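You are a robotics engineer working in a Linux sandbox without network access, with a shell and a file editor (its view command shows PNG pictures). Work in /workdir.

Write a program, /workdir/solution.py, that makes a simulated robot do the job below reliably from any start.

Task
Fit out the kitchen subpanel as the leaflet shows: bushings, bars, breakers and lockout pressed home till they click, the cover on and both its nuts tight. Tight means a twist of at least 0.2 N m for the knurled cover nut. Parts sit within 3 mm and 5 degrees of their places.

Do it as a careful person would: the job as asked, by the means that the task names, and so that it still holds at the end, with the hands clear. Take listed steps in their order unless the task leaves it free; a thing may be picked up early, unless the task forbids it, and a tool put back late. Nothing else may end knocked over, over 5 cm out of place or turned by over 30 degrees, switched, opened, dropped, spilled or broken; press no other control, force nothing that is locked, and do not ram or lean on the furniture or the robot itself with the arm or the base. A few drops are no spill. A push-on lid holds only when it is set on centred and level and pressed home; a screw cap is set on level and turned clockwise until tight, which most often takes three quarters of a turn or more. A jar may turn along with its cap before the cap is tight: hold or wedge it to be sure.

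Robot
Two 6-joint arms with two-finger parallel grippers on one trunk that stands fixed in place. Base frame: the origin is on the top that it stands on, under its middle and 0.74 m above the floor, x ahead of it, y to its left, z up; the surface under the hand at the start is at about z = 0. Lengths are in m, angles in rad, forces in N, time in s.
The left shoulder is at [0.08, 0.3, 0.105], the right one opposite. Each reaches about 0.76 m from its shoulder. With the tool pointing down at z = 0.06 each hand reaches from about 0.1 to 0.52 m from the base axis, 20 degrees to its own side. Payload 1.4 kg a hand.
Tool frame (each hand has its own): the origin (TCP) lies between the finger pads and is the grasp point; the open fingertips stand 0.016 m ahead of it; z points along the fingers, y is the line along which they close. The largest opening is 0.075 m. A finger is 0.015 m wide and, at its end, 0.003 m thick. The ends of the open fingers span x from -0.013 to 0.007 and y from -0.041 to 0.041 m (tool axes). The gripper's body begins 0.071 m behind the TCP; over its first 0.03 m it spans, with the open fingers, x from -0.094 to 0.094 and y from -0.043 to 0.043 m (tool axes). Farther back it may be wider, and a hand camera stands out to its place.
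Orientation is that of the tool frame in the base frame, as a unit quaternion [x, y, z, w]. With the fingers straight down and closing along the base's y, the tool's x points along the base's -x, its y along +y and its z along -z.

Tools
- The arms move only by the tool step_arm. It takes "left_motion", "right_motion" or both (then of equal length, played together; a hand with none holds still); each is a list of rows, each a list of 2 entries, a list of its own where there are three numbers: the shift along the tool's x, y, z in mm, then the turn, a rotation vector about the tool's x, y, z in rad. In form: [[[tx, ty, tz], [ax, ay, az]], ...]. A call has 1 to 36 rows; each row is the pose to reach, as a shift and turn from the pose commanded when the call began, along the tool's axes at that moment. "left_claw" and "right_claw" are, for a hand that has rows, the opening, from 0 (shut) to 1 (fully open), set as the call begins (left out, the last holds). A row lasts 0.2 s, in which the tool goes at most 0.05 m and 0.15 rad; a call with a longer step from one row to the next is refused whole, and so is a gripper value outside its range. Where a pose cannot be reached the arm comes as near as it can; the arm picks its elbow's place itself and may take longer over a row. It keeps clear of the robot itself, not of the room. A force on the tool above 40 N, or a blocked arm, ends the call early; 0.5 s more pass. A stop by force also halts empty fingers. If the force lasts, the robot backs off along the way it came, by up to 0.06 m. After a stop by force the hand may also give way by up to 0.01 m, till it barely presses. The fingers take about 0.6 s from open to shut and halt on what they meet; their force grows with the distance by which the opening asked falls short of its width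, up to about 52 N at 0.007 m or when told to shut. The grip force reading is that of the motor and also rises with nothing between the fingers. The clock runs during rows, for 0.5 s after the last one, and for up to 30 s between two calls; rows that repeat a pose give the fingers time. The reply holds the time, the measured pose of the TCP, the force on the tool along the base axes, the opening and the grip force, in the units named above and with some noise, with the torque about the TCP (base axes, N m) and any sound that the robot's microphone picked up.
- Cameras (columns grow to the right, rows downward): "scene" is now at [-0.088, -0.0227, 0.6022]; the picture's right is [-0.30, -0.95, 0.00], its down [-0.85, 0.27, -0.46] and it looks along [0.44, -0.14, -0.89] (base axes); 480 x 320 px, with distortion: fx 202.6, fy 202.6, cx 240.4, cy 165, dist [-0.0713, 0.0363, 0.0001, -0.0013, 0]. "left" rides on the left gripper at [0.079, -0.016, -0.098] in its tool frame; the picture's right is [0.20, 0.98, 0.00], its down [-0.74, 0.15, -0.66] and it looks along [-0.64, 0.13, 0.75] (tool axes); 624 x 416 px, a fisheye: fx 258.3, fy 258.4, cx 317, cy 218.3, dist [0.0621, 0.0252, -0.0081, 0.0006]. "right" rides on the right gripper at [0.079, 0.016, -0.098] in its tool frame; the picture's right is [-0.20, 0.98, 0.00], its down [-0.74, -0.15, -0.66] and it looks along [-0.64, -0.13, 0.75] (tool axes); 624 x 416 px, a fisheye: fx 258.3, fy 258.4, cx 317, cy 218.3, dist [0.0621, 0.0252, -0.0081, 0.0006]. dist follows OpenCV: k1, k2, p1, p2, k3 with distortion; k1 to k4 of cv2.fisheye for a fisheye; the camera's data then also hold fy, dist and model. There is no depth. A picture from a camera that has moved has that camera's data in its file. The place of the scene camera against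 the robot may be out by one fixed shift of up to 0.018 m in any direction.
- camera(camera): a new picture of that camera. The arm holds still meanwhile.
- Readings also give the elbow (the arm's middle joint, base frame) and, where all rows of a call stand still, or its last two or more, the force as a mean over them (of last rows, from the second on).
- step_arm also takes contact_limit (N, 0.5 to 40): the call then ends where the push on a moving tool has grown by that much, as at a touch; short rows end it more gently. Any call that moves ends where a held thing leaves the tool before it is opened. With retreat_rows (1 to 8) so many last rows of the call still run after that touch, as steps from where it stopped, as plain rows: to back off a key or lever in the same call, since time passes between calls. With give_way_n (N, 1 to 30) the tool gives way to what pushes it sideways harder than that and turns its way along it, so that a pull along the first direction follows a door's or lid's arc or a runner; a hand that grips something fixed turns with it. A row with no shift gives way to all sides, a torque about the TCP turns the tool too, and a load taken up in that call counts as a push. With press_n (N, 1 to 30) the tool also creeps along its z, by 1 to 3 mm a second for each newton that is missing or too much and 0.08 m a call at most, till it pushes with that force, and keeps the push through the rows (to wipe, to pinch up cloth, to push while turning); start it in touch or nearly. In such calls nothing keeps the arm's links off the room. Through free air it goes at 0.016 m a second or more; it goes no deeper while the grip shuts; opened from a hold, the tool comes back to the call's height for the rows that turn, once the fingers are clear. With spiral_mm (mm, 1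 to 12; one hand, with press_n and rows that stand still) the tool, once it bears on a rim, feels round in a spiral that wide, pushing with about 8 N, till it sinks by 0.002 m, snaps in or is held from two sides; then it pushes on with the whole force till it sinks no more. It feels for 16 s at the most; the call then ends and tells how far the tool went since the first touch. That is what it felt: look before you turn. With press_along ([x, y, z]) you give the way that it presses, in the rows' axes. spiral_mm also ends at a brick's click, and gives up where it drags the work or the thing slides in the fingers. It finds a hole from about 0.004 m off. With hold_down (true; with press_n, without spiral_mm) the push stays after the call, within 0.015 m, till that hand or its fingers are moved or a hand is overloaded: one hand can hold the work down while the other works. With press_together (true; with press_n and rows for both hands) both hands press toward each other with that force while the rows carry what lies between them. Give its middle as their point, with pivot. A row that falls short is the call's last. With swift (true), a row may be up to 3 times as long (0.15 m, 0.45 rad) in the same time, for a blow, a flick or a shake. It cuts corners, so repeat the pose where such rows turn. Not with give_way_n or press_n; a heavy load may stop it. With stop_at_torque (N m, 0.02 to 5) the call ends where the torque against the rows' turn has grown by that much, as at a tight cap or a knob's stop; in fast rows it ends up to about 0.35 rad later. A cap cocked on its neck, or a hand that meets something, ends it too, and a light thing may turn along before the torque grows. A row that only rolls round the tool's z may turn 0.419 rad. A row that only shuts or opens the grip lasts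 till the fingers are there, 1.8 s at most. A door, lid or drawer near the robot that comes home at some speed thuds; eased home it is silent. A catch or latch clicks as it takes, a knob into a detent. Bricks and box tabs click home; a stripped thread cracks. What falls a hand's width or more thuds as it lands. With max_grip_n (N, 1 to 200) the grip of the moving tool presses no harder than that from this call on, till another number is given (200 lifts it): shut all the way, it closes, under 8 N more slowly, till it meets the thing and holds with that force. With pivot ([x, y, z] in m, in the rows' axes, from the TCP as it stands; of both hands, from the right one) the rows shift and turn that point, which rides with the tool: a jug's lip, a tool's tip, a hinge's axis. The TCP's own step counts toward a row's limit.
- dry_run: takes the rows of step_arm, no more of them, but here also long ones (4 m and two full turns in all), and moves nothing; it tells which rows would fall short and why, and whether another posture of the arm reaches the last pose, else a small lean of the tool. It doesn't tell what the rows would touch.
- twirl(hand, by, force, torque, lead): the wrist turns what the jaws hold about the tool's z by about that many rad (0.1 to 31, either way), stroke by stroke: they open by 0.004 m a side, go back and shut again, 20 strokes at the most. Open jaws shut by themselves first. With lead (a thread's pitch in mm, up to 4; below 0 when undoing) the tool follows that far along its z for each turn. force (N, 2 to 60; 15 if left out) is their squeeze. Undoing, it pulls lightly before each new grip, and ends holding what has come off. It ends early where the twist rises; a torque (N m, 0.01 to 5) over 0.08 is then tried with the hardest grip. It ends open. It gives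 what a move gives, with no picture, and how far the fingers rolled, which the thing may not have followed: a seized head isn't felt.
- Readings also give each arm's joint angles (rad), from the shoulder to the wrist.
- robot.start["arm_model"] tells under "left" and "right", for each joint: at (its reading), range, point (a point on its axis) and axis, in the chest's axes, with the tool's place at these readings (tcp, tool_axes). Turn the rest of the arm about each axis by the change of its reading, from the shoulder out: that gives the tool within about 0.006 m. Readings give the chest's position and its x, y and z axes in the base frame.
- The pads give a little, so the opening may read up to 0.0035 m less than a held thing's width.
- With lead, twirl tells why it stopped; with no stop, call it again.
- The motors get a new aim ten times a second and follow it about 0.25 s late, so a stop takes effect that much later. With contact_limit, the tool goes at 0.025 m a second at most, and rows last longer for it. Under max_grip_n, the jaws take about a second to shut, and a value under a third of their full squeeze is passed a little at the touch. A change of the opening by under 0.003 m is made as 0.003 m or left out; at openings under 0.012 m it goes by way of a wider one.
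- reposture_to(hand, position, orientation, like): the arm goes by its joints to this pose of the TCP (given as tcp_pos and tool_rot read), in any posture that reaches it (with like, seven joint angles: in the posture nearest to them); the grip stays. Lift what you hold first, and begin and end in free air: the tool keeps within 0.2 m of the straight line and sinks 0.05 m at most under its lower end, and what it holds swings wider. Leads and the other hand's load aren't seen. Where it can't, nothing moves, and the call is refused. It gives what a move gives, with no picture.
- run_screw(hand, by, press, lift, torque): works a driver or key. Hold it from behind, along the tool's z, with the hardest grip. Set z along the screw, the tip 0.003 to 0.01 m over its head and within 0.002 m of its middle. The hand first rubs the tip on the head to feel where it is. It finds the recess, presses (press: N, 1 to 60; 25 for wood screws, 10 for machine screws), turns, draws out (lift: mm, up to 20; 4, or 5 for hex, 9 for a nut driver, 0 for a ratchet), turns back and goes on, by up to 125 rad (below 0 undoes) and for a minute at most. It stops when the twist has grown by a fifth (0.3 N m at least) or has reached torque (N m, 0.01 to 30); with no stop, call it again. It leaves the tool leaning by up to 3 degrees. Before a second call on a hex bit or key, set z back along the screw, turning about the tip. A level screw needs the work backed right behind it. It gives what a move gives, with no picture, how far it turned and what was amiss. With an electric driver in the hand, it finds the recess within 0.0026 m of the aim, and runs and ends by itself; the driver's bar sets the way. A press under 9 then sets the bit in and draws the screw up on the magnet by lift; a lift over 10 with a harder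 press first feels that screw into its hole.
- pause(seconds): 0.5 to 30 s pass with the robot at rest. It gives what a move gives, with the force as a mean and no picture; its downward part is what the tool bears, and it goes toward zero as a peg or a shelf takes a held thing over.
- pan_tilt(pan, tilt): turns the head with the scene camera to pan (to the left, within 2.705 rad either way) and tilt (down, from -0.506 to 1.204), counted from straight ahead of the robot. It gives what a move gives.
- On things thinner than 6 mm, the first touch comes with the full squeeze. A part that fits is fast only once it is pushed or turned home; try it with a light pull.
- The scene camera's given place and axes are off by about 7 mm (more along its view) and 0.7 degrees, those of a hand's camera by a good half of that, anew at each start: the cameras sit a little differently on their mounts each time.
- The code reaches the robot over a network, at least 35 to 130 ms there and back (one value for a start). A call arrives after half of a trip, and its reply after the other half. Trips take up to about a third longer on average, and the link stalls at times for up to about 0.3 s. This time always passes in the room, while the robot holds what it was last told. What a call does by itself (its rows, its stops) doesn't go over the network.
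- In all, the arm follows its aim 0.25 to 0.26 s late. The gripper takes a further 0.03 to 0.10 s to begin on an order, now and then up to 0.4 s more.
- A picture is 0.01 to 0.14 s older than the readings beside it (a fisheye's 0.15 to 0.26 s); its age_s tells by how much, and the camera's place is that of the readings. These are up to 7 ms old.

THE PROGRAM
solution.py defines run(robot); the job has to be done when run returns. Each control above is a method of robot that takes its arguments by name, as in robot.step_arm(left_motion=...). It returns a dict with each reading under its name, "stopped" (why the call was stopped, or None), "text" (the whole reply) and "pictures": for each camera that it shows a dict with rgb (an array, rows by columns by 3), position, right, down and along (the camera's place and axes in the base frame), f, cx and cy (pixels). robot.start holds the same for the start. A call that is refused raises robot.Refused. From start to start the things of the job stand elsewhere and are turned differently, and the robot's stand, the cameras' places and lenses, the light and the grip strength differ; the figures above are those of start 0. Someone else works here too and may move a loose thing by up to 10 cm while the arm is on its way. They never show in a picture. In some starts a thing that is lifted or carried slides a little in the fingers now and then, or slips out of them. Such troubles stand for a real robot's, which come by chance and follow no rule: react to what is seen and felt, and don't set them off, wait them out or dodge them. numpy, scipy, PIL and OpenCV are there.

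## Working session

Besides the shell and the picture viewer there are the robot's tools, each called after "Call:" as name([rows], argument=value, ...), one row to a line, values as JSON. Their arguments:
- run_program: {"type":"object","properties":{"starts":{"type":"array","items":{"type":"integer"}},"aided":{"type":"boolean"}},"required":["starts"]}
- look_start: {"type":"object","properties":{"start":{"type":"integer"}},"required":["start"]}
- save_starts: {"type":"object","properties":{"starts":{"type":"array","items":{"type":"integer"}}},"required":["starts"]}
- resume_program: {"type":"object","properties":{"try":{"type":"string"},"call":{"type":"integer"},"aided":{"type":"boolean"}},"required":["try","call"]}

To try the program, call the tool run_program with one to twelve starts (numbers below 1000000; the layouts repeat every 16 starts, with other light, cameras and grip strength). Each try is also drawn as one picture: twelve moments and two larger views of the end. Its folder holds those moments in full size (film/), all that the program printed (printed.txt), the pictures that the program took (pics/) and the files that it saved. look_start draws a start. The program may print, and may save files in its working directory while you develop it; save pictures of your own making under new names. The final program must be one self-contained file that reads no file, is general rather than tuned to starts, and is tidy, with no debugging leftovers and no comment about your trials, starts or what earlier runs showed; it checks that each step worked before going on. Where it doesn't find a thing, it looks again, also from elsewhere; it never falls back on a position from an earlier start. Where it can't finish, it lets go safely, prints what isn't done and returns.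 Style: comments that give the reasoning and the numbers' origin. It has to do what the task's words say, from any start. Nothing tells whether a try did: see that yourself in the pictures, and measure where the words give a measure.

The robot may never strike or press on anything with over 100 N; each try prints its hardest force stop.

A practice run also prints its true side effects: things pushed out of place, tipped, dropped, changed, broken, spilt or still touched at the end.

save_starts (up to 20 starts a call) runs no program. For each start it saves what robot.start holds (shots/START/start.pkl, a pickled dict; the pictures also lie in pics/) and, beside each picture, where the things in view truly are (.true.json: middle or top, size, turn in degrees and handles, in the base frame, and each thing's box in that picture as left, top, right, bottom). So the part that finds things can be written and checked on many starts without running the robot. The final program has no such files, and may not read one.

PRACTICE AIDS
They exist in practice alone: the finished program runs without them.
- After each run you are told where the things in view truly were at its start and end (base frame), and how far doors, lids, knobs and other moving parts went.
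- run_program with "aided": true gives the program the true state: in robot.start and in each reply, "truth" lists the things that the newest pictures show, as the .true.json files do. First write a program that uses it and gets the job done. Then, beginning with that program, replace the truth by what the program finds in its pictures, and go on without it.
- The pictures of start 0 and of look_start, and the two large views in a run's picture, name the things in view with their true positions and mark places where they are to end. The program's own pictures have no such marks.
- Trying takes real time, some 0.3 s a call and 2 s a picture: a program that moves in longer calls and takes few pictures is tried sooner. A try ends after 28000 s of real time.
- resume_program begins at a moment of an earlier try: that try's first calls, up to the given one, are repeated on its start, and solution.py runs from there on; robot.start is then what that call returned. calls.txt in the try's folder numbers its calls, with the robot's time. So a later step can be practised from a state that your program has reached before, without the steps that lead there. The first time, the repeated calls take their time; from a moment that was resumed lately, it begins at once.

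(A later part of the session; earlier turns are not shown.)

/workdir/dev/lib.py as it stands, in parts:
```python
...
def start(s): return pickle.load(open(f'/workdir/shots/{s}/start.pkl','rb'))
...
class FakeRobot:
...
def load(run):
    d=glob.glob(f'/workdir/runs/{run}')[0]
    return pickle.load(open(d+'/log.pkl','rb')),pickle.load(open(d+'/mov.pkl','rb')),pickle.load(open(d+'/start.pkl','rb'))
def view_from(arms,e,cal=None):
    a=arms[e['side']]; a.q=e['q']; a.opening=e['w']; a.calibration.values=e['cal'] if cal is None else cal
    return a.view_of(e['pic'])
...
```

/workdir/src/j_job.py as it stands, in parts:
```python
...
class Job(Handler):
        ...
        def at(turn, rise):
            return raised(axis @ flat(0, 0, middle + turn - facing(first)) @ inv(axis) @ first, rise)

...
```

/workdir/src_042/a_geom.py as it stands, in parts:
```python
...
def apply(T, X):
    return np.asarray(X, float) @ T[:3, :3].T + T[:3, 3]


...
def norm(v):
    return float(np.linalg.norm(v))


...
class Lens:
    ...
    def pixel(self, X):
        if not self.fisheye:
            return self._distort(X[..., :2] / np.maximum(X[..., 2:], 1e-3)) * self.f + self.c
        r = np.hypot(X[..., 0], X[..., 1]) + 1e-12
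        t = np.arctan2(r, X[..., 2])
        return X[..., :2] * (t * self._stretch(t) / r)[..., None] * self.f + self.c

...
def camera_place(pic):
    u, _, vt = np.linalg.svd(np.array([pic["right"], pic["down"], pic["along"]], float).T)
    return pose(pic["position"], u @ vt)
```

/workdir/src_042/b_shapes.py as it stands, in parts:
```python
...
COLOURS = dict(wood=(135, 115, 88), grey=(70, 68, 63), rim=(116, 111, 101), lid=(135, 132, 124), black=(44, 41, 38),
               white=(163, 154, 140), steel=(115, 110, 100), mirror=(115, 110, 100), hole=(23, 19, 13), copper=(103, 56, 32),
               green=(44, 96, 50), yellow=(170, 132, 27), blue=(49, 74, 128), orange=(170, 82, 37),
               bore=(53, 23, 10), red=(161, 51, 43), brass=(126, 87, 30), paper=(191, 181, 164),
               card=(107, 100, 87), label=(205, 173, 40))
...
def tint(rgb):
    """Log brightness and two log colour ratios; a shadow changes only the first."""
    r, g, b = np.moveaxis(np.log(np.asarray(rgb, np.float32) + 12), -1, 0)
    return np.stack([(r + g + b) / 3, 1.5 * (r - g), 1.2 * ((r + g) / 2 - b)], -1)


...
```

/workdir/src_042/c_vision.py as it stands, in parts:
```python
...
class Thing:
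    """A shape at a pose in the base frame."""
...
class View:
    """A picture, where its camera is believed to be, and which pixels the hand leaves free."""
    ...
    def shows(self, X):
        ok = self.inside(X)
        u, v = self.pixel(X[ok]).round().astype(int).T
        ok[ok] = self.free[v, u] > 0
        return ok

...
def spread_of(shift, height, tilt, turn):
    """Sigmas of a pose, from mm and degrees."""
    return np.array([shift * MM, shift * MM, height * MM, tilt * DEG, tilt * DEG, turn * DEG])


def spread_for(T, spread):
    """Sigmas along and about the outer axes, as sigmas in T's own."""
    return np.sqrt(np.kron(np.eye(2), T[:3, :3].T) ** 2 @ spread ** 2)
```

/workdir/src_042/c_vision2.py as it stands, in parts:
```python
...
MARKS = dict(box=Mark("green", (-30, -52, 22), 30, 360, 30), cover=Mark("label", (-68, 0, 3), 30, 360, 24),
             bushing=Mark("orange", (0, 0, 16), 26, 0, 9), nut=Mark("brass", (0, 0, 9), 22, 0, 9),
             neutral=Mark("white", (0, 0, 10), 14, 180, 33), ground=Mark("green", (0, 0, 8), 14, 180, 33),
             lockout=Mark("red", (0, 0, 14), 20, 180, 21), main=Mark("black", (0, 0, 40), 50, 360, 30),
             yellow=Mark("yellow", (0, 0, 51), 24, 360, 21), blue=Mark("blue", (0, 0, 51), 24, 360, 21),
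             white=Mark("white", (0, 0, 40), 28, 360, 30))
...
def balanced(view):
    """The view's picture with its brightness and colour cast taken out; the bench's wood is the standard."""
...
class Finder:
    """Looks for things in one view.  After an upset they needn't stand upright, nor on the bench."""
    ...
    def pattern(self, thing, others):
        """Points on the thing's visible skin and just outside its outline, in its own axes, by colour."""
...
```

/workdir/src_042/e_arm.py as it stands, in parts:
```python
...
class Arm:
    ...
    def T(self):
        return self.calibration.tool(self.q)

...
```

View /workdir/tmp/a.png

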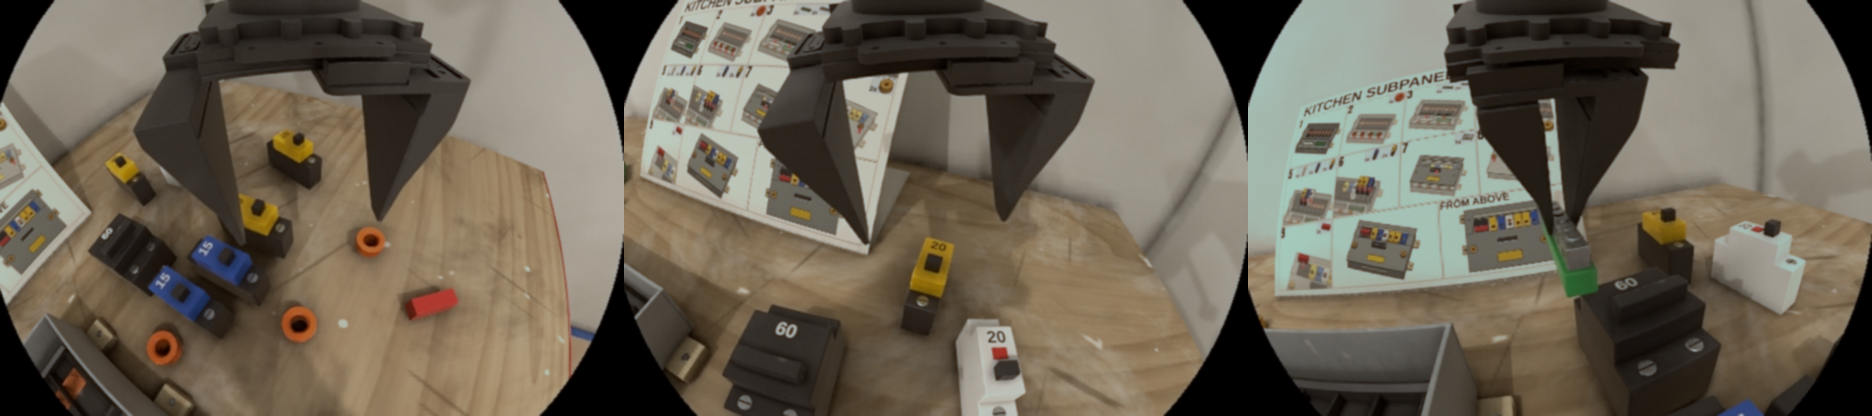

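```bash
cd /workdir/dev; sed -n 80,110p lib.py; cat > t130.py <<'E'
from lib import *
# gathers, for survey pictures of many runs, the raw median colour of wood and of each material
out=[]; seen=set()
for d in sorted(glob.glob('/workdir/runs/0[234][0-9]_start*'),reverse=True):
    run=d.split('/')[-1]; s=run.split('start')[1]
    if int(run[:3])<26 or s in seen or not os.path.exists(d+'/log.pkl'): continue
    try: log,mov,st=load(run); arms={k:Arm(FakeRobot(st),k) for k in ('left','right')}
    except Exception as e: continue
    idx=[i for i,e in enumerate(log[:-1]) if e['name']=='survey' and i<30 and len(e['cal'])==len(arms['left'].calibration.values)]
    if len(idx)<3: continue
    seen.add(s)
    for i in idx[:7]:
        e=log[i]; v=view_from(arms,e); rgb=cv2.GaussianBlur(v.rgb,(0,0),0.7); b=balanced(v); g=np.median((b/np.maximum(rgb,1e-3))[150:250,250:350].reshape(-1,3),0); wood=np.array(COLOURS['wood'])/g
        f=Finder(v); th=[Thing(k,T) for k,T in log[i+1]['things']]
        for t in th:
            if t.kind not in MARKS or t.kind=='box' or norm(t.middle-v.place[:3,3])>0.36: continue
            o=[x for x in th if x is not t]
            try:
                fit=v.fit(t,o,spread_for(t.T,spread_of(6,3,1,10)),(5,3,2))
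                if fit.share<0.7 or fit.count<45: continue
                skin,_=f.pattern(t.at(fit.T),o)
            except Exception: continue
            for c,P in skin.items():
                X=apply(fit.T,P); X=X[v.shows(X)]
                if len(X)<25: continue
                u=v.pixel(X).round().astype(int); out.append(dict(run=run,i=i,side=e['side'],kind=t.kind,colour=str(c),wood=wood,px=rgb[u[:,1],u[:,0]][::1+len(u)//60]))
pickle.dump(out,open('/workdir/tmp/colours.pkl','wb')); print(len(seen),len(out))
E
time python t130.py
```

```text
def set2():
    for e in pickle.load(open('/workdir/tmp/set2.pkl','rb')):
        v=View(e['pic'],e['place']); v.free=e['free']
        yield e,v,Thing('box',e['box'],box_shape(e['fitted'])),[Thing(*t) for t in e['things']],[Thing(*t) for t in e['held']]
def dev_trouble(t): print('TROUBLE',t)
def job_for(s):
    job=Job(FakeRobot(start(s))); w=job.world; b,l=pickle.load(open('/workdir/tmp/layouts2.pkl','rb'))[s]
    w.box,w.leaflet,w.loose=Thing('box',b),Thing('leaflet',l),truth(s); return job
def job_ckpt(run,call):
    g={}; exec(open('/workdir/dev/devlog.py').read().split('def dev_restore')[1].split('def dev_truth')[0].join(['def dev_restore','']),globals(),g)
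    globals().update(_pk=pickle,_JOB=[None],Counting=lambda r,st,n: FakeRobot(st))
    return g['dev_restore'](None,run,call)
def set3(kind):
    for e in pickle.load(open('/workdir/tmp/set3.pkl','rb')):
        if e['kind']!=kind: continue
        v=View(e['pic'],e['place']); v.free=e['free']
        yield e['name'],v,Thing(kind,e['T']),[Thing(k,T,box_shape(e['fitted']) if k=='box' else None) for k,T in e['others']]
def crop_at(v,X,half=26,sc=3):
    u=v.pixel(X[None])[0]; im=cv2.getRectSubPix(v.rgb[...,::-1].copy(),(2*half,2*half),(float(u[0]),float(u[1])))
    im=cv2.resize(im,None,fx=sc,fy=sc,interpolation=cv2.INTER_CUBIC); return np.clip((np.maximum(im,0)/255.)**0.75*270,0,255).astype(np.uint8)[::-1,::-1].copy()
def bars():
    for e in pickle.load(open('/workdir/tmp/bars.pkl','rb')):
        v=View(e['pic'],e['place']); v.free=e['free']
        yield e,v,Thing(e['held'][0],e['T']@e['held'][1]),[Thing(k,T,box_shape(e['fitted']) if k=='box' else None) for k,T in e['things']]
48 2358
real	0m50.961s
user	0m46.624s
sys	0m3.316s
```

```bash
cd /workdir/dev; cat > t131.py <<'E'
from lib import *
D=pickle.load(open('/workdir/tmp/colours.pkl','rb')); W=np.array(COLOURS['wood'],float)
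def bal(px,wood,k): return np.maximum((px+k)*(W+k)/(wood+k)-k,0)
casts={}
for d in D: casts.setdefault((d['run'][4:],d['side']),[]).append(tint(d['wood'])-tint(W))
C=np.array([np.median(v,0) for v in casts.values()]); print('casts sd',C.std(0),'min',C.min(0),'max',C.max(0),'mean',C.mean(0), 'this',np.median(casts[('start264','right')],0))
for kind,col in sorted({(d['kind'],d['colour']) for d in D}):
    E=[d for d in D if (d['kind'],d['colour'])==(kind,col)]
    if len(E)<25: continue
    s=f'{kind:8s}{col:7s}{len(E):4d} model {tint(COLOURS[col]).round(2)}'
    for k in (0,12,20):
        t=np.array([np.median(tint(bal(d['px'],d['wood'],k)),0) for d in E]); s+=f' | k{k} {np.median(t,0).round(2)} sd {(t.std(0)*100).round().astype(int)}'
    print(s)
E
python t131.py
```

```text
casts sd [0.088 0.09  0.086] min [-0.224 -0.232 -0.216] max [0.171 0.622 0.499] mean [0.008 0.025 0.023] this [-0.011  0.622  0.499]
blue    black   154 model [3.97 0.08 0.1 ] | k0 [3.89 0.12 0.16] sd [13  4  7] | k12 [3.89 0.12 0.16] sd [13  4  7] | k20 [3.89 0.11 0.16] sd [13  4  7]
blue    blue    156 model [ 4.5  -0.52 -0.79] | k0 [ 4.38 -0.45 -0.76] sd [10  4  4] | k12 [ 4.38 -0.45 -0.76] sd [10  4  4] | k20 [ 4.38 -0.46 -0.76] sd [10  4  4]
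bushing bore    276 model [3.61 0.93 0.93] | k0 [3.5  1.07 1.16] sd [17 13 21] | k12 [3.5  1.09 1.14] sd [17 13 21] | k20 [3.5  1.08 1.13] sd [17 13 22]
bushing orange  276 model [4.55 0.99 1.18] | k0 [4.58 0.92 1.1 ] sd [13  4  8] | k12 [4.58 0.92 1.1 ] sd [13  4  8] | k20 [4.58 0.92 1.1 ] sd [13  4  8]
cover   black    66 model [3.97 0.08 0.1 ] | k0 [4.1  0.06 0.08] sd [13  1  1] | k12 [4.1  0.05 0.08] sd [13  1  1] | k20 [4.1  0.05 0.08] sd [13  1  1]
cover   label    62 model [4.85 0.24 1.62] | k0 [4.85 0.19 1.4 ] sd [ 7  2 13] | k12 [4.85 0.19 1.41] sd [ 7  2 12] | k20 [4.85 0.19 1.41] sd [ 7  2 12]
cover   lid      89 model [4.96 0.03 0.08] | k0 [4.92 0.02 0.07] sd [5 1 1] | k12 [4.92 0.02 0.07] sd [5 1 1] | k20 [4.92 0.02 0.06] sd [5 1 1]
cover   white    82 model [5.1  0.08 0.14] | k0 [5.07 0.06 0.14] sd [10  1  2] | k12 [5.08 0.06 0.13] sd [10  1  2] | k20 [5.08 0.06 0.13] sd [10  1  2]
ground  green    60 model [ 4.28 -0.99  0.27] | k0 [ 4.21 -0.75  0.32] sd [14 12  2] | k12 [ 4.21 -0.77  0.32] sd [14 11  2] | k20 [ 4.21 -0.77  0.32] sd [14 11  2]
ground  mirror   61 model [4.79 0.06 0.13] | k0 [4.69 0.06 0.19] sd [13  2  5] | k12 [4.69 0.06 0.19] sd [13  2  5] | k20 [4.69 0.06 0.19] sd [13  2  5]
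lockout red      79 model [4.43 1.52 0.77] | k0 [4.44 1.47 0.76] sd [13  9  5] | k12 [4.44 1.46 0.76] sd [13  8  5] | k20 [4.44 1.46 0.75] sd [13  8  5]
main    black    69 model [3.97 0.08 0.1 ] | k0 [3.84 0.09 0.11] sd [14  2  2] | k12 [3.84 0.08 0.11] sd [14  1  2] | k20 [3.84 0.08 0.11] sd [14  2  2]
neutral mirror   48 model [4.79 0.06 0.13] | k0 [4.71 0.09 0.16] sd [6 2 3] | k12 [4.71 0.09 0.16] sd [6 2 3] | k20 [4.71 0.09 0.16] sd [6 2 3]
neutral white    45 model [5.1  0.08 0.14] | k0 [5.02 0.08 0.14] sd [10  1  2] | k12 [5.02 0.08 0.14] sd [10  1  2] | k20 [5.02 0.08 0.14] sd [10  1  2]
nut     brass    86 model [4.42 0.5  1.23] | k0 [4.52 0.42 1.05] sd [11  1  4] | k12 [4.52 0.42 1.04] sd [11  1  3] | k20 [4.52 0.42 1.04] sd [12  1  3]
white   white   100 model [5.1  0.08 0.14] | k0 [4.98 0.08 0.14] sd [10  1  2] | k12 [4.98 0.08 0.14] sd [10  1  2] | k20 [4.98 0.08 0.14] sd [10  1  2]
yellow  black   324 model [3.97 0.08 0.1 ] | k0 [3.84 0.16 0.25] sd [13  2  4] | k12 [3.84 0.16 0.25] sd [13  2  3] | k20 [3.84 0.16 0.25] sd [13  2  3]
yellow  yellow  325 model [4.61 0.35 1.71] | k0 [4.51 0.36 1.63] sd [10  2 11] | k12 [4.51 0.36 1.62] sd [10  2 10] | k20 [4.52 0.36 1.61] sd [10  2 10]
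```

```bash
cd /workdir/dev; cat > /tmp/p1.py <<'E'
from lib import *
D=pickle.load(open('/workdir/tmp/colours.pkl','rb')); W=np.array(COLOURS['wood'],float)
def bal(px,wood,k): return np.maximum((px+k)*(W+k)/(wood+k)-k,0)
for kind,col in sorted({(d['kind'],d['colour']) for d in D}):
    E=[d for d in D if (d['kind'],d['colour'])==(kind,col) and d['run']=='044_start264' and d['side']=='right']
    if not E: continue
    s=f'{kind:8s}{col:7s}{len(E):4d}'
    for k in (0,12,20,30):
        t=np.array([np.median(tint(bal(d['px'],d['wood'],k)),0) for d in E]); s+=f' | k{k} {np.median(t,0).round(2)}'
    print(s)
rows=[]
for f in sorted(glob.glob('/workdir/shots/*/start.pkl'))+sorted(glob.glob('/workdir/runs/0[234]*/start.pkl')):
    st=pickle.load(open(f,'rb')); s=f.split('/')[-2].split('start')[-1]
    if any(r[0]==s for r in rows): continue
    for c,pic in st['pictures'].items():
        v=View(pic,camera_place(pic)); rgb=cv2.GaussianBlur(v.rgb,(0,0),0.7); b=balanced(v); g=np.median((b/np.maximum(rgb,1e-3))[100:250,200:350].reshape(-1,3),0)
        L=v.rgb.mean(2); hp=(L-cv2.GaussianBlur(L,(0,0),1.5))[v.free>0]
        rows.append((s,c,*(tint(W/g)-tint(W)),np.median(np.abs(hp)),np.percentile(np.abs(hp),99)/np.median(L[v.free>0]),(v.rgb.max(2)[v.free>0]>=254).mean()))
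print(len(rows))
for c in ('scene','left','right'):
    R=[r for r in rows if r[1]==c]; A=np.array([r[2:] for r in R]); print(c,len(R)); print(np.percentile(A,[0,2,16,50,84,98,100],axis=0).T.round(2))
    for r in R:
        if np.hypot(r[3],r[4])>0.27 or abs(r[2])>0.27: print('   ',r[0],np.round(r[2:],2))
E
PYTHONPATH=.:$PYTHONPATH python /tmp/p1.py
```

```text
blue    black     3 | k0 [3.81 0.23 0.29] | k12 [3.83 0.16 0.21] | k20 [3.83 0.12 0.17] | k30 [3.84 0.05 0.1 ]
blue    blue      3 | k0 [ 4.38 -0.38 -0.75] | k12 [ 4.36 -0.45 -0.76] | k20 [ 4.35 -0.49 -0.77] | k30 [ 4.34 -0.54 -0.78]
bushing bore      6 | k0 [3.48 1.08 1.16] | k12 [3.52 1.02 0.98] | k20 [3.54 0.99 0.9 ] | k30 [3.56 0.94 0.83]
bushing orange    6 | k0 [4.53 0.9  1.1 ] | k12 [4.54 0.91 1.04] | k20 [4.55 0.91 1.02] | k30 [4.56 0.92 0.99]
lockout red       1 | k0 [4.53 1.44 0.75] | k12 [4.54 1.44 0.72] | k20 [4.55 1.44 0.71] | k30 [4.56 1.44 0.7 ]
white   white     2 | k0 [5.14 0.05 0.09] | k12 [5.13 0.06 0.11] | k20 [5.13 0.06 0.12] | k30 [5.13 0.07 0.13]
yellow  black     5 | k0 [3.85 0.25 0.37] | k12 [3.87 0.17 0.27] | k20 [3.88 0.13 0.23] | k30 [3.89 0.07 0.16]
yellow  yellow    5 | k0 [4.44 0.37 1.68] | k12 [4.47 0.37 1.57] | k20 [4.48 0.37 1.51] | k30 [4.5  0.37 1.46]
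513
scene 171
[[-0.21 -0.15 -0.05  0.02  0.13  0.24  0.3 ]
 [-0.29 -0.12 -0.05  0.01  0.05  0.1   0.15]
 [-0.22 -0.11 -0.05  0.02  0.07  0.11  0.14]
 [ 0.89  1.04  1.31  1.66  2.1   2.53  2.79]
 [ 0.18  0.2   0.21  0.26  0.31  0.34  0.34]
 [ 0.    0.    0.    0.    0.    0.01  0.02]]
    1059 [0.3  0.01 0.01 2.4  0.21 0.  ]
    233 [ 0.06 -0.29 -0.22  2.28  0.23  0.  ]
    243 [ 0.3  -0.07 -0.1   2.47  0.28  0.01]
    271 [ 0.16 -0.26 -0.22  2.28  0.25  0.01]
left 171
[[-0.75 -0.21 -0.12 -0.01  0.11  0.22  0.25]
 [-0.1  -0.07 -0.02  0.02  0.07  0.09  0.13]
 [-0.12 -0.09 -0.03  0.03  0.07  0.12  0.13]
 [ 0.58  0.77  0.91  1.16  1.63  1.93  1.96]
 [ 0.11  0.13  0.14  0.18  0.24  0.29  0.31]
 [ 0.    0.    0.    0.    0.    0.    0.  ]]
    268 [-0.75 -0.04 -0.07  0.58  0.15  0.  ]
right 171
[[-0.27 -0.21 -0.07  0.03  0.12  0.22  0.32]
 [-0.24 -0.08 -0.03  0.02  0.06  0.13  0.62]
 [-0.22 -0.09 -0.03  0.03  0.08  0.15  0.5 ]
 [ 0.66  0.72  0.83  1.11  1.55  1.88  1.94]
 [ 0.11  0.11  0.14  0.17  0.22  0.26  0.28]
 [ 0.    0.    0.    0.    0.    0.    0.04]]
    1046 [ 0.2  -0.24 -0.22  0.99  0.16  0.  ]
    2 [0.32 0.01 0.01 1.77 0.15 0.03]
    264 [-0.01  0.62  0.5   0.83  0.17  0.04]
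```

```bash
cd /workdir/dev; grep -n "balanced" ../src/*.py *.py | cut -c1-150 | head -20; sed -n 78,224p ../src/c_vision.py
```

```text
../src/c_vision2.py:78:def balanced(view):
../src/c_vision2.py:95:        self.view, self.upset, self.tint, self.maps = view, upset, tint(balanced(view)), {}
t130.py:13:        e=log[i]; v=view_from(arms,e); rgb=cv2.GaussianBlur(v.rgb,(0,0),0.7); b=balanced(v); g=np.median((b/np.maximum(rgb,1e-3))[150:250,2
t98.py:2:# gains found by balanced(): steadiness over a run, also with a made-up cast
t98.py:4:    b=balanced(v); r=cv2.GaussianBlur(v.rgb,(0,0),0.7); g=b.reshape(-1,3).sum(0)/r.reshape(-1,3).sum(0); l=np.log(g)
    def trace(self, things, uv):
        """What the pixels should show if the things stood on the bare bench."""
        rays, eye, n = self.rays(uv), self.place[:3, 3], len(uv)
        out = Trace(np.full(n, np.inf), np.full(n, -1), np.zeros(n, int), np.tile(tint(COLOURS["wood"]), (n, 1)))
        for i, thing in enumerate(things):
            to = thing.middle - eye
            near = np.flatnonzero(to @ to - np.maximum(rays @ to, 0) ** 2 < thing.shape.radius ** 2)
            if len(near):
                depth, solid, face = thing.shape.cast(apply(inv(thing.T), eye), rays[near] @ thing.T[:3, :3])
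                first = depth < out.depth[near]
                near, solid, top = near[first], solid[first], np.abs(thing.T[2, :3]).argmax()
                out.depth[near], out.thing[near], out.solid[near] = depth[first], i, solid
                out.tint[near] = thing.shape.tint[solid] - thing.shape.shade[solid] * (face[first, None] != top)
        return out

    def normals(self, X, D):
        """The pixels of edge points, the normals of their edges, and how broadside the edges are seen."""
        uv = self.pixel(X)
        along = (self.pixel(X + 1e-4 * D) - uv) / 1e-4
        broad = np.linalg.norm(along, axis=1) * np.linalg.norm(X - self.place[:3, 3], axis=1) / self.lens.f[0]
        return uv, unit(along)[:, ::-1] * (-1, 1), broad

    def outline(self, thing, others):
        """The thing's edge points that should show as a step in colour:
        points, normals in the picture, the steps, and weights."""
        eye = self.place[:3, 3]
        edges = thing.shape.edges(apply(inv(thing.T), eye))
        shown = self.shows(apply(thing.T, edges[0]))
        P, D, K, weight = (column[shown] for column in edges)
        X = apply(thing.T, P)
        uv, N, broad = self.normals(X, D @ thing.T[:3, :3].T)
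        hits = self.trace([thing] + others, np.vstack([uv + s * N for s in (-0.3, 0.3, -1.6, 1.6)]))
        depth, which, solid, colour = (a.reshape(4, len(P), *a.shape[1:]) for a in hits)
        own = (which[:2] == 0) & (solid[:2] == K)
        hidden = ~own & (depth[:2] < np.linalg.norm(X - eye, axis=1) - 3 * MM)
        # The lens blurs edges that lie close together into one step, of which this edge must make a fair part.
        own_step, step = colour[1] - colour[0], colour[3] - colour[2]
        alone = np.linalg.norm(step - own_step, axis=1) < 0.5 * np.linalg.norm(step, axis=1)
        # A mere change of shade carries a gleam and shifts with the light.
        mere_shade = np.abs(own_step[:, 1:]).max(1) + np.maximum(np.abs(own_step[:, 0]) - SHADE, 0) < 1e-3
        ok = own.any(0) & ~hidden.any(0) & (broad > 0.3) & (np.linalg.norm(step, axis=1) > 0.17) \
            & (alone | ~mere_shade & ((own_step * step).sum(1) > 0.35 * (step ** 2).sum(1)))
        # Bare metal mirrors the room, so only the picture can tell on which side of its edge it is brighter.
        shiny = thing.shape.shiny[K] & ok
        if shiny.any():
            before, after = (map_coordinates(self.light, (uv + s * N)[shiny].T[::-1], order=1, mode="nearest") for s in (-2, 2))
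            step[shiny, 0] = after - before
            step[shiny] = unit(step[shiny] + 1e-6) * np.maximum(np.linalg.norm(step[shiny], axis=1, keepdims=True), 0.25)
        return P[ok], N[ok], step[ok], (weight * np.minimum(1, broad) * np.where(alone & (shiny | ~mere_shade), 1, 0.3))[ok]

    def find_edges(self, uv, N, step, reach):
        """Along each normal: how far off the expected step in colour lies, and how clear it is."""
        s = np.arange(-reach - 1.5, reach + 1.6, 0.5)
        profile = 0
        for aside in (-1, 0, 1):
            at = (uv[:, None] + s[:, None] * N[:, None] + aside * (N[:, None, ::-1] * (1, -1))).astype(np.float32)
            profile = profile + cv2.remap(self.rgb, at, None, cv2.INTER_CUBIC, borderMode=cv2.BORDER_REPLICATE) / 3
        colour, s, i = tint(np.maximum(profile, 0)), s[2:-2], np.arange(len(uv))
        # The lens spreads an edge so that about 0.45 of a sure step lies within two pixels.
        rise = np.einsum("nsc,nc->ns", colour[:, 4:] - colour[:, :-4], step / (0.45 * (step ** 2).sum(1) + 1e-9)[:, None])
        peak = np.pad((rise[:, 1:-1] >= rise[:, :-2]) & (rise[:, 1:-1] > rise[:, 2:]), ((0, 0), (1, 1)))
        score = peak * np.clip(rise, 0, 1) * np.exp(-0.5 * (s / reach) ** 2)
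        j = score.argmax(1)
        # In logs the peak leans to the dark side, so the edge is placed by the plain values.
        across = profile[i, np.minimum(j + 5, len(s) + 3)] - profile[i, np.maximum(j - 1, 0)]
        plain = np.einsum("nsc,nc->ns", profile[:, 4:] - profile[:, :-4], across)
        mass = np.maximum(plain - 0.5 * plain[i, j, None], 0) * (np.abs(s - s[j, None]) <= 1.6)
        found = (score[i, j] > 0.12) & (mass.sum(1) > 0)
        return (mass * s).sum(1) / (mass.sum(1) + 1e-9), found * np.clip(rise[i, j], 0, 1)

    def adjust(self, T, spread, outline, reaches):
        """Moves the pose T, known to within `spread` (a twist of sigmas), onto the picture's edges,
        seeking them within ever fewer pixels."""
        start, prior = T, np.diag(np.asarray(spread, float) ** -2.0)
        fit = Fit(T, np.zeros((6, 6)), 0.0, 0)
        for reach in reaches:
            P, N, step, weight = outline(T)
            if len(P) < 10:
                return Fit(T, np.zeros((6, 6)), 0.0, len(P))
            local = inv(self.place) @ T
            X = apply(local, P)
            off, clear = self.find_edges(self.lens.pixel(X), N, step, reach)
            A = np.einsum("na,nak->nk", N, self.lens.slope(X)) @ local[:3, :3]
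            J, d = np.c_[A, np.cross(P, A)], np.zeros(6)
            # An edge is good to half a pixel, but neighbours err alike: count 60 points at most.
            trust, weight = weight, weight * clear * min(1, 60 / weight.sum()) / 0.5 ** 2
            for scale in reach * np.array([1.0, 0.6, 0.4, 0.3, 0.3]):
                w = weight / (1 + ((off - J @ d) / scale) ** 2) ** 2
                information = (J.T * w) @ J
                d = np.linalg.solve(information + prior, J.T @ (w * off) + prior @ twist_to(T, start))
            T = moved(T, d)
            fit = Fit(T, information, float(np.average((np.abs(off - J @ d) < 0.9) & (clear > 0.25), weights=trust)), len(P))
        return fit

    def fit(self, thing, others, spread, reaches=(6, 4, 2.5, 2)):
        """The steps at a bar's end are a few mm apart and easily taken for one another, so a bar gets several starts."""
        shifts = np.array([0, -3.5, 3.5, -7, 7] if thing.kind in BARS else [0]) * MM
        fits = [self.adjust(thing.T @ pose((0, y, 0)), spread, lambda T: self.outline(thing.at(T), others), reaches) for y in shifts]
        return max(fits, key=lambda fit: fit.share - 0.025 * (twist_to(thing.T, fit.T)[1] / spread[1]) ** 2)

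    def bar_shift(self, bar):
        """How far a bar with something black behind it truly lies along its own y.  Its nearer end is where a line
        along its foot leaves its colour for good.  Zero if that isn't plain: such a step is over half of the colour."""
        end, ys = np.sign(apply(inv(bar.T), self.place[:3, 3])[1]), np.arange(14, 80, 0.25) * MM
        own = self.rgb @ dict(neutral=(1, 1, 1), ground=(-1, 2, -1))[bar.kind]
        lines = [self.pixel(apply(bar.T, np.c_[0 * ys + x * MM, end * ys, 0 * ys])) for x in (-4, -2, 0, 2, 4)]
        runs = sliding_window_view(np.mean([map_coordinates(own, uv.T[::-1], order=1, mode="nearest") for uv in lines], 0), 100)
        step = runs[:, :14].min(1) - runs[:, 22:].max(1)  # 3.5 mm of colour, 2 mm of blur, and 20 mm with none
        k = step.argmax()
        dev_print("  bar end", round((ys[k + 18] - bar.shape.half[1]) / MM, 2), round(step[k] / runs[k, :14].mean(), 2))  #DEV
        return end * (ys[k + 18] - bar.shape.half[1]) * (step[k] > 0.33 * abs(runs[k, :14].mean()))

    def edges_on(self, thing, others):
        """Like `outline`, but the edges that this very picture shows on the thing, screws and print included."""
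        root = np.sqrt(cv2.GaussianBlur(self.rgb, (0, 0), 0.8) + 12)  # in roots the grain is the same everywhere
        gy, gx = np.gradient(root, axis=(0, 1))
        strength = np.sqrt((gx * gx + gy * gy).sum(2))
        around = copy.copy(self)
        around.free = np.ones_like(self.free)
        around.hide(apply(thing.T, thing.shape.points), 5)
        v, u = np.nonzero((strength > 0.16) & (self.free > around.free))
        turn = np.arctan2(2 * (gx * gy).sum(2), (gx * gx - gy * gy).sum(2))[v, u] / 2
        uv, N = np.c_[u, v].astype(float), np.c_[np.cos(turn), np.sin(turn)]

        def beside(image, s):
            return map_coordinates(image, (uv + s * N).T[::-1], order=1, mode="nearest")

        ridge = strength[v, u] > np.maximum(beside(strength, -1), beside(strength, 1))
        uv, N = uv[ridge], N[ridge]
        step = np.stack([beside(channel, 2) - beside(channel, -2) for channel in np.moveaxis(tint(root ** 2 - 12), 2, 0)], 1)
        off, clear = self.find_edges(uv, N, step, 1.5)
        uv = uv + off[:, None] * N
        sides = [self.trace([thing] + others, uv + s * N) for s in (-2.5, 0, 2.5)]
        depth = np.min([np.where(side.thing == 0, side.depth, np.inf) for side in sides], 0)
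        ok = np.isfinite(depth) & (clear > 0.5) & (np.abs(off) < 1)
        P = apply(inv(thing.T), self.place[:3, 3] + self.rays(uv[ok]) * depth[ok, None])
        return P, N[ok], step[ok], np.minimum(1, np.linalg.norm(step[ok], axis=1) / 0.3)


def spread_of(shift, height, tilt, turn):
    """Sigmas of a pose, from mm and degrees."""
    return np.array([shift * MM, shift * MM, height * MM, tilt * DEG, tilt * DEG, turn * DEG])


def spread_for(T, spread):
    """Sigmas along and about the outer axes, as sigmas in T's own."""
    return np.sqrt(np.kron(np.eye(2), T[:3, :3].T) ** 2 @ spread ** 2)
```

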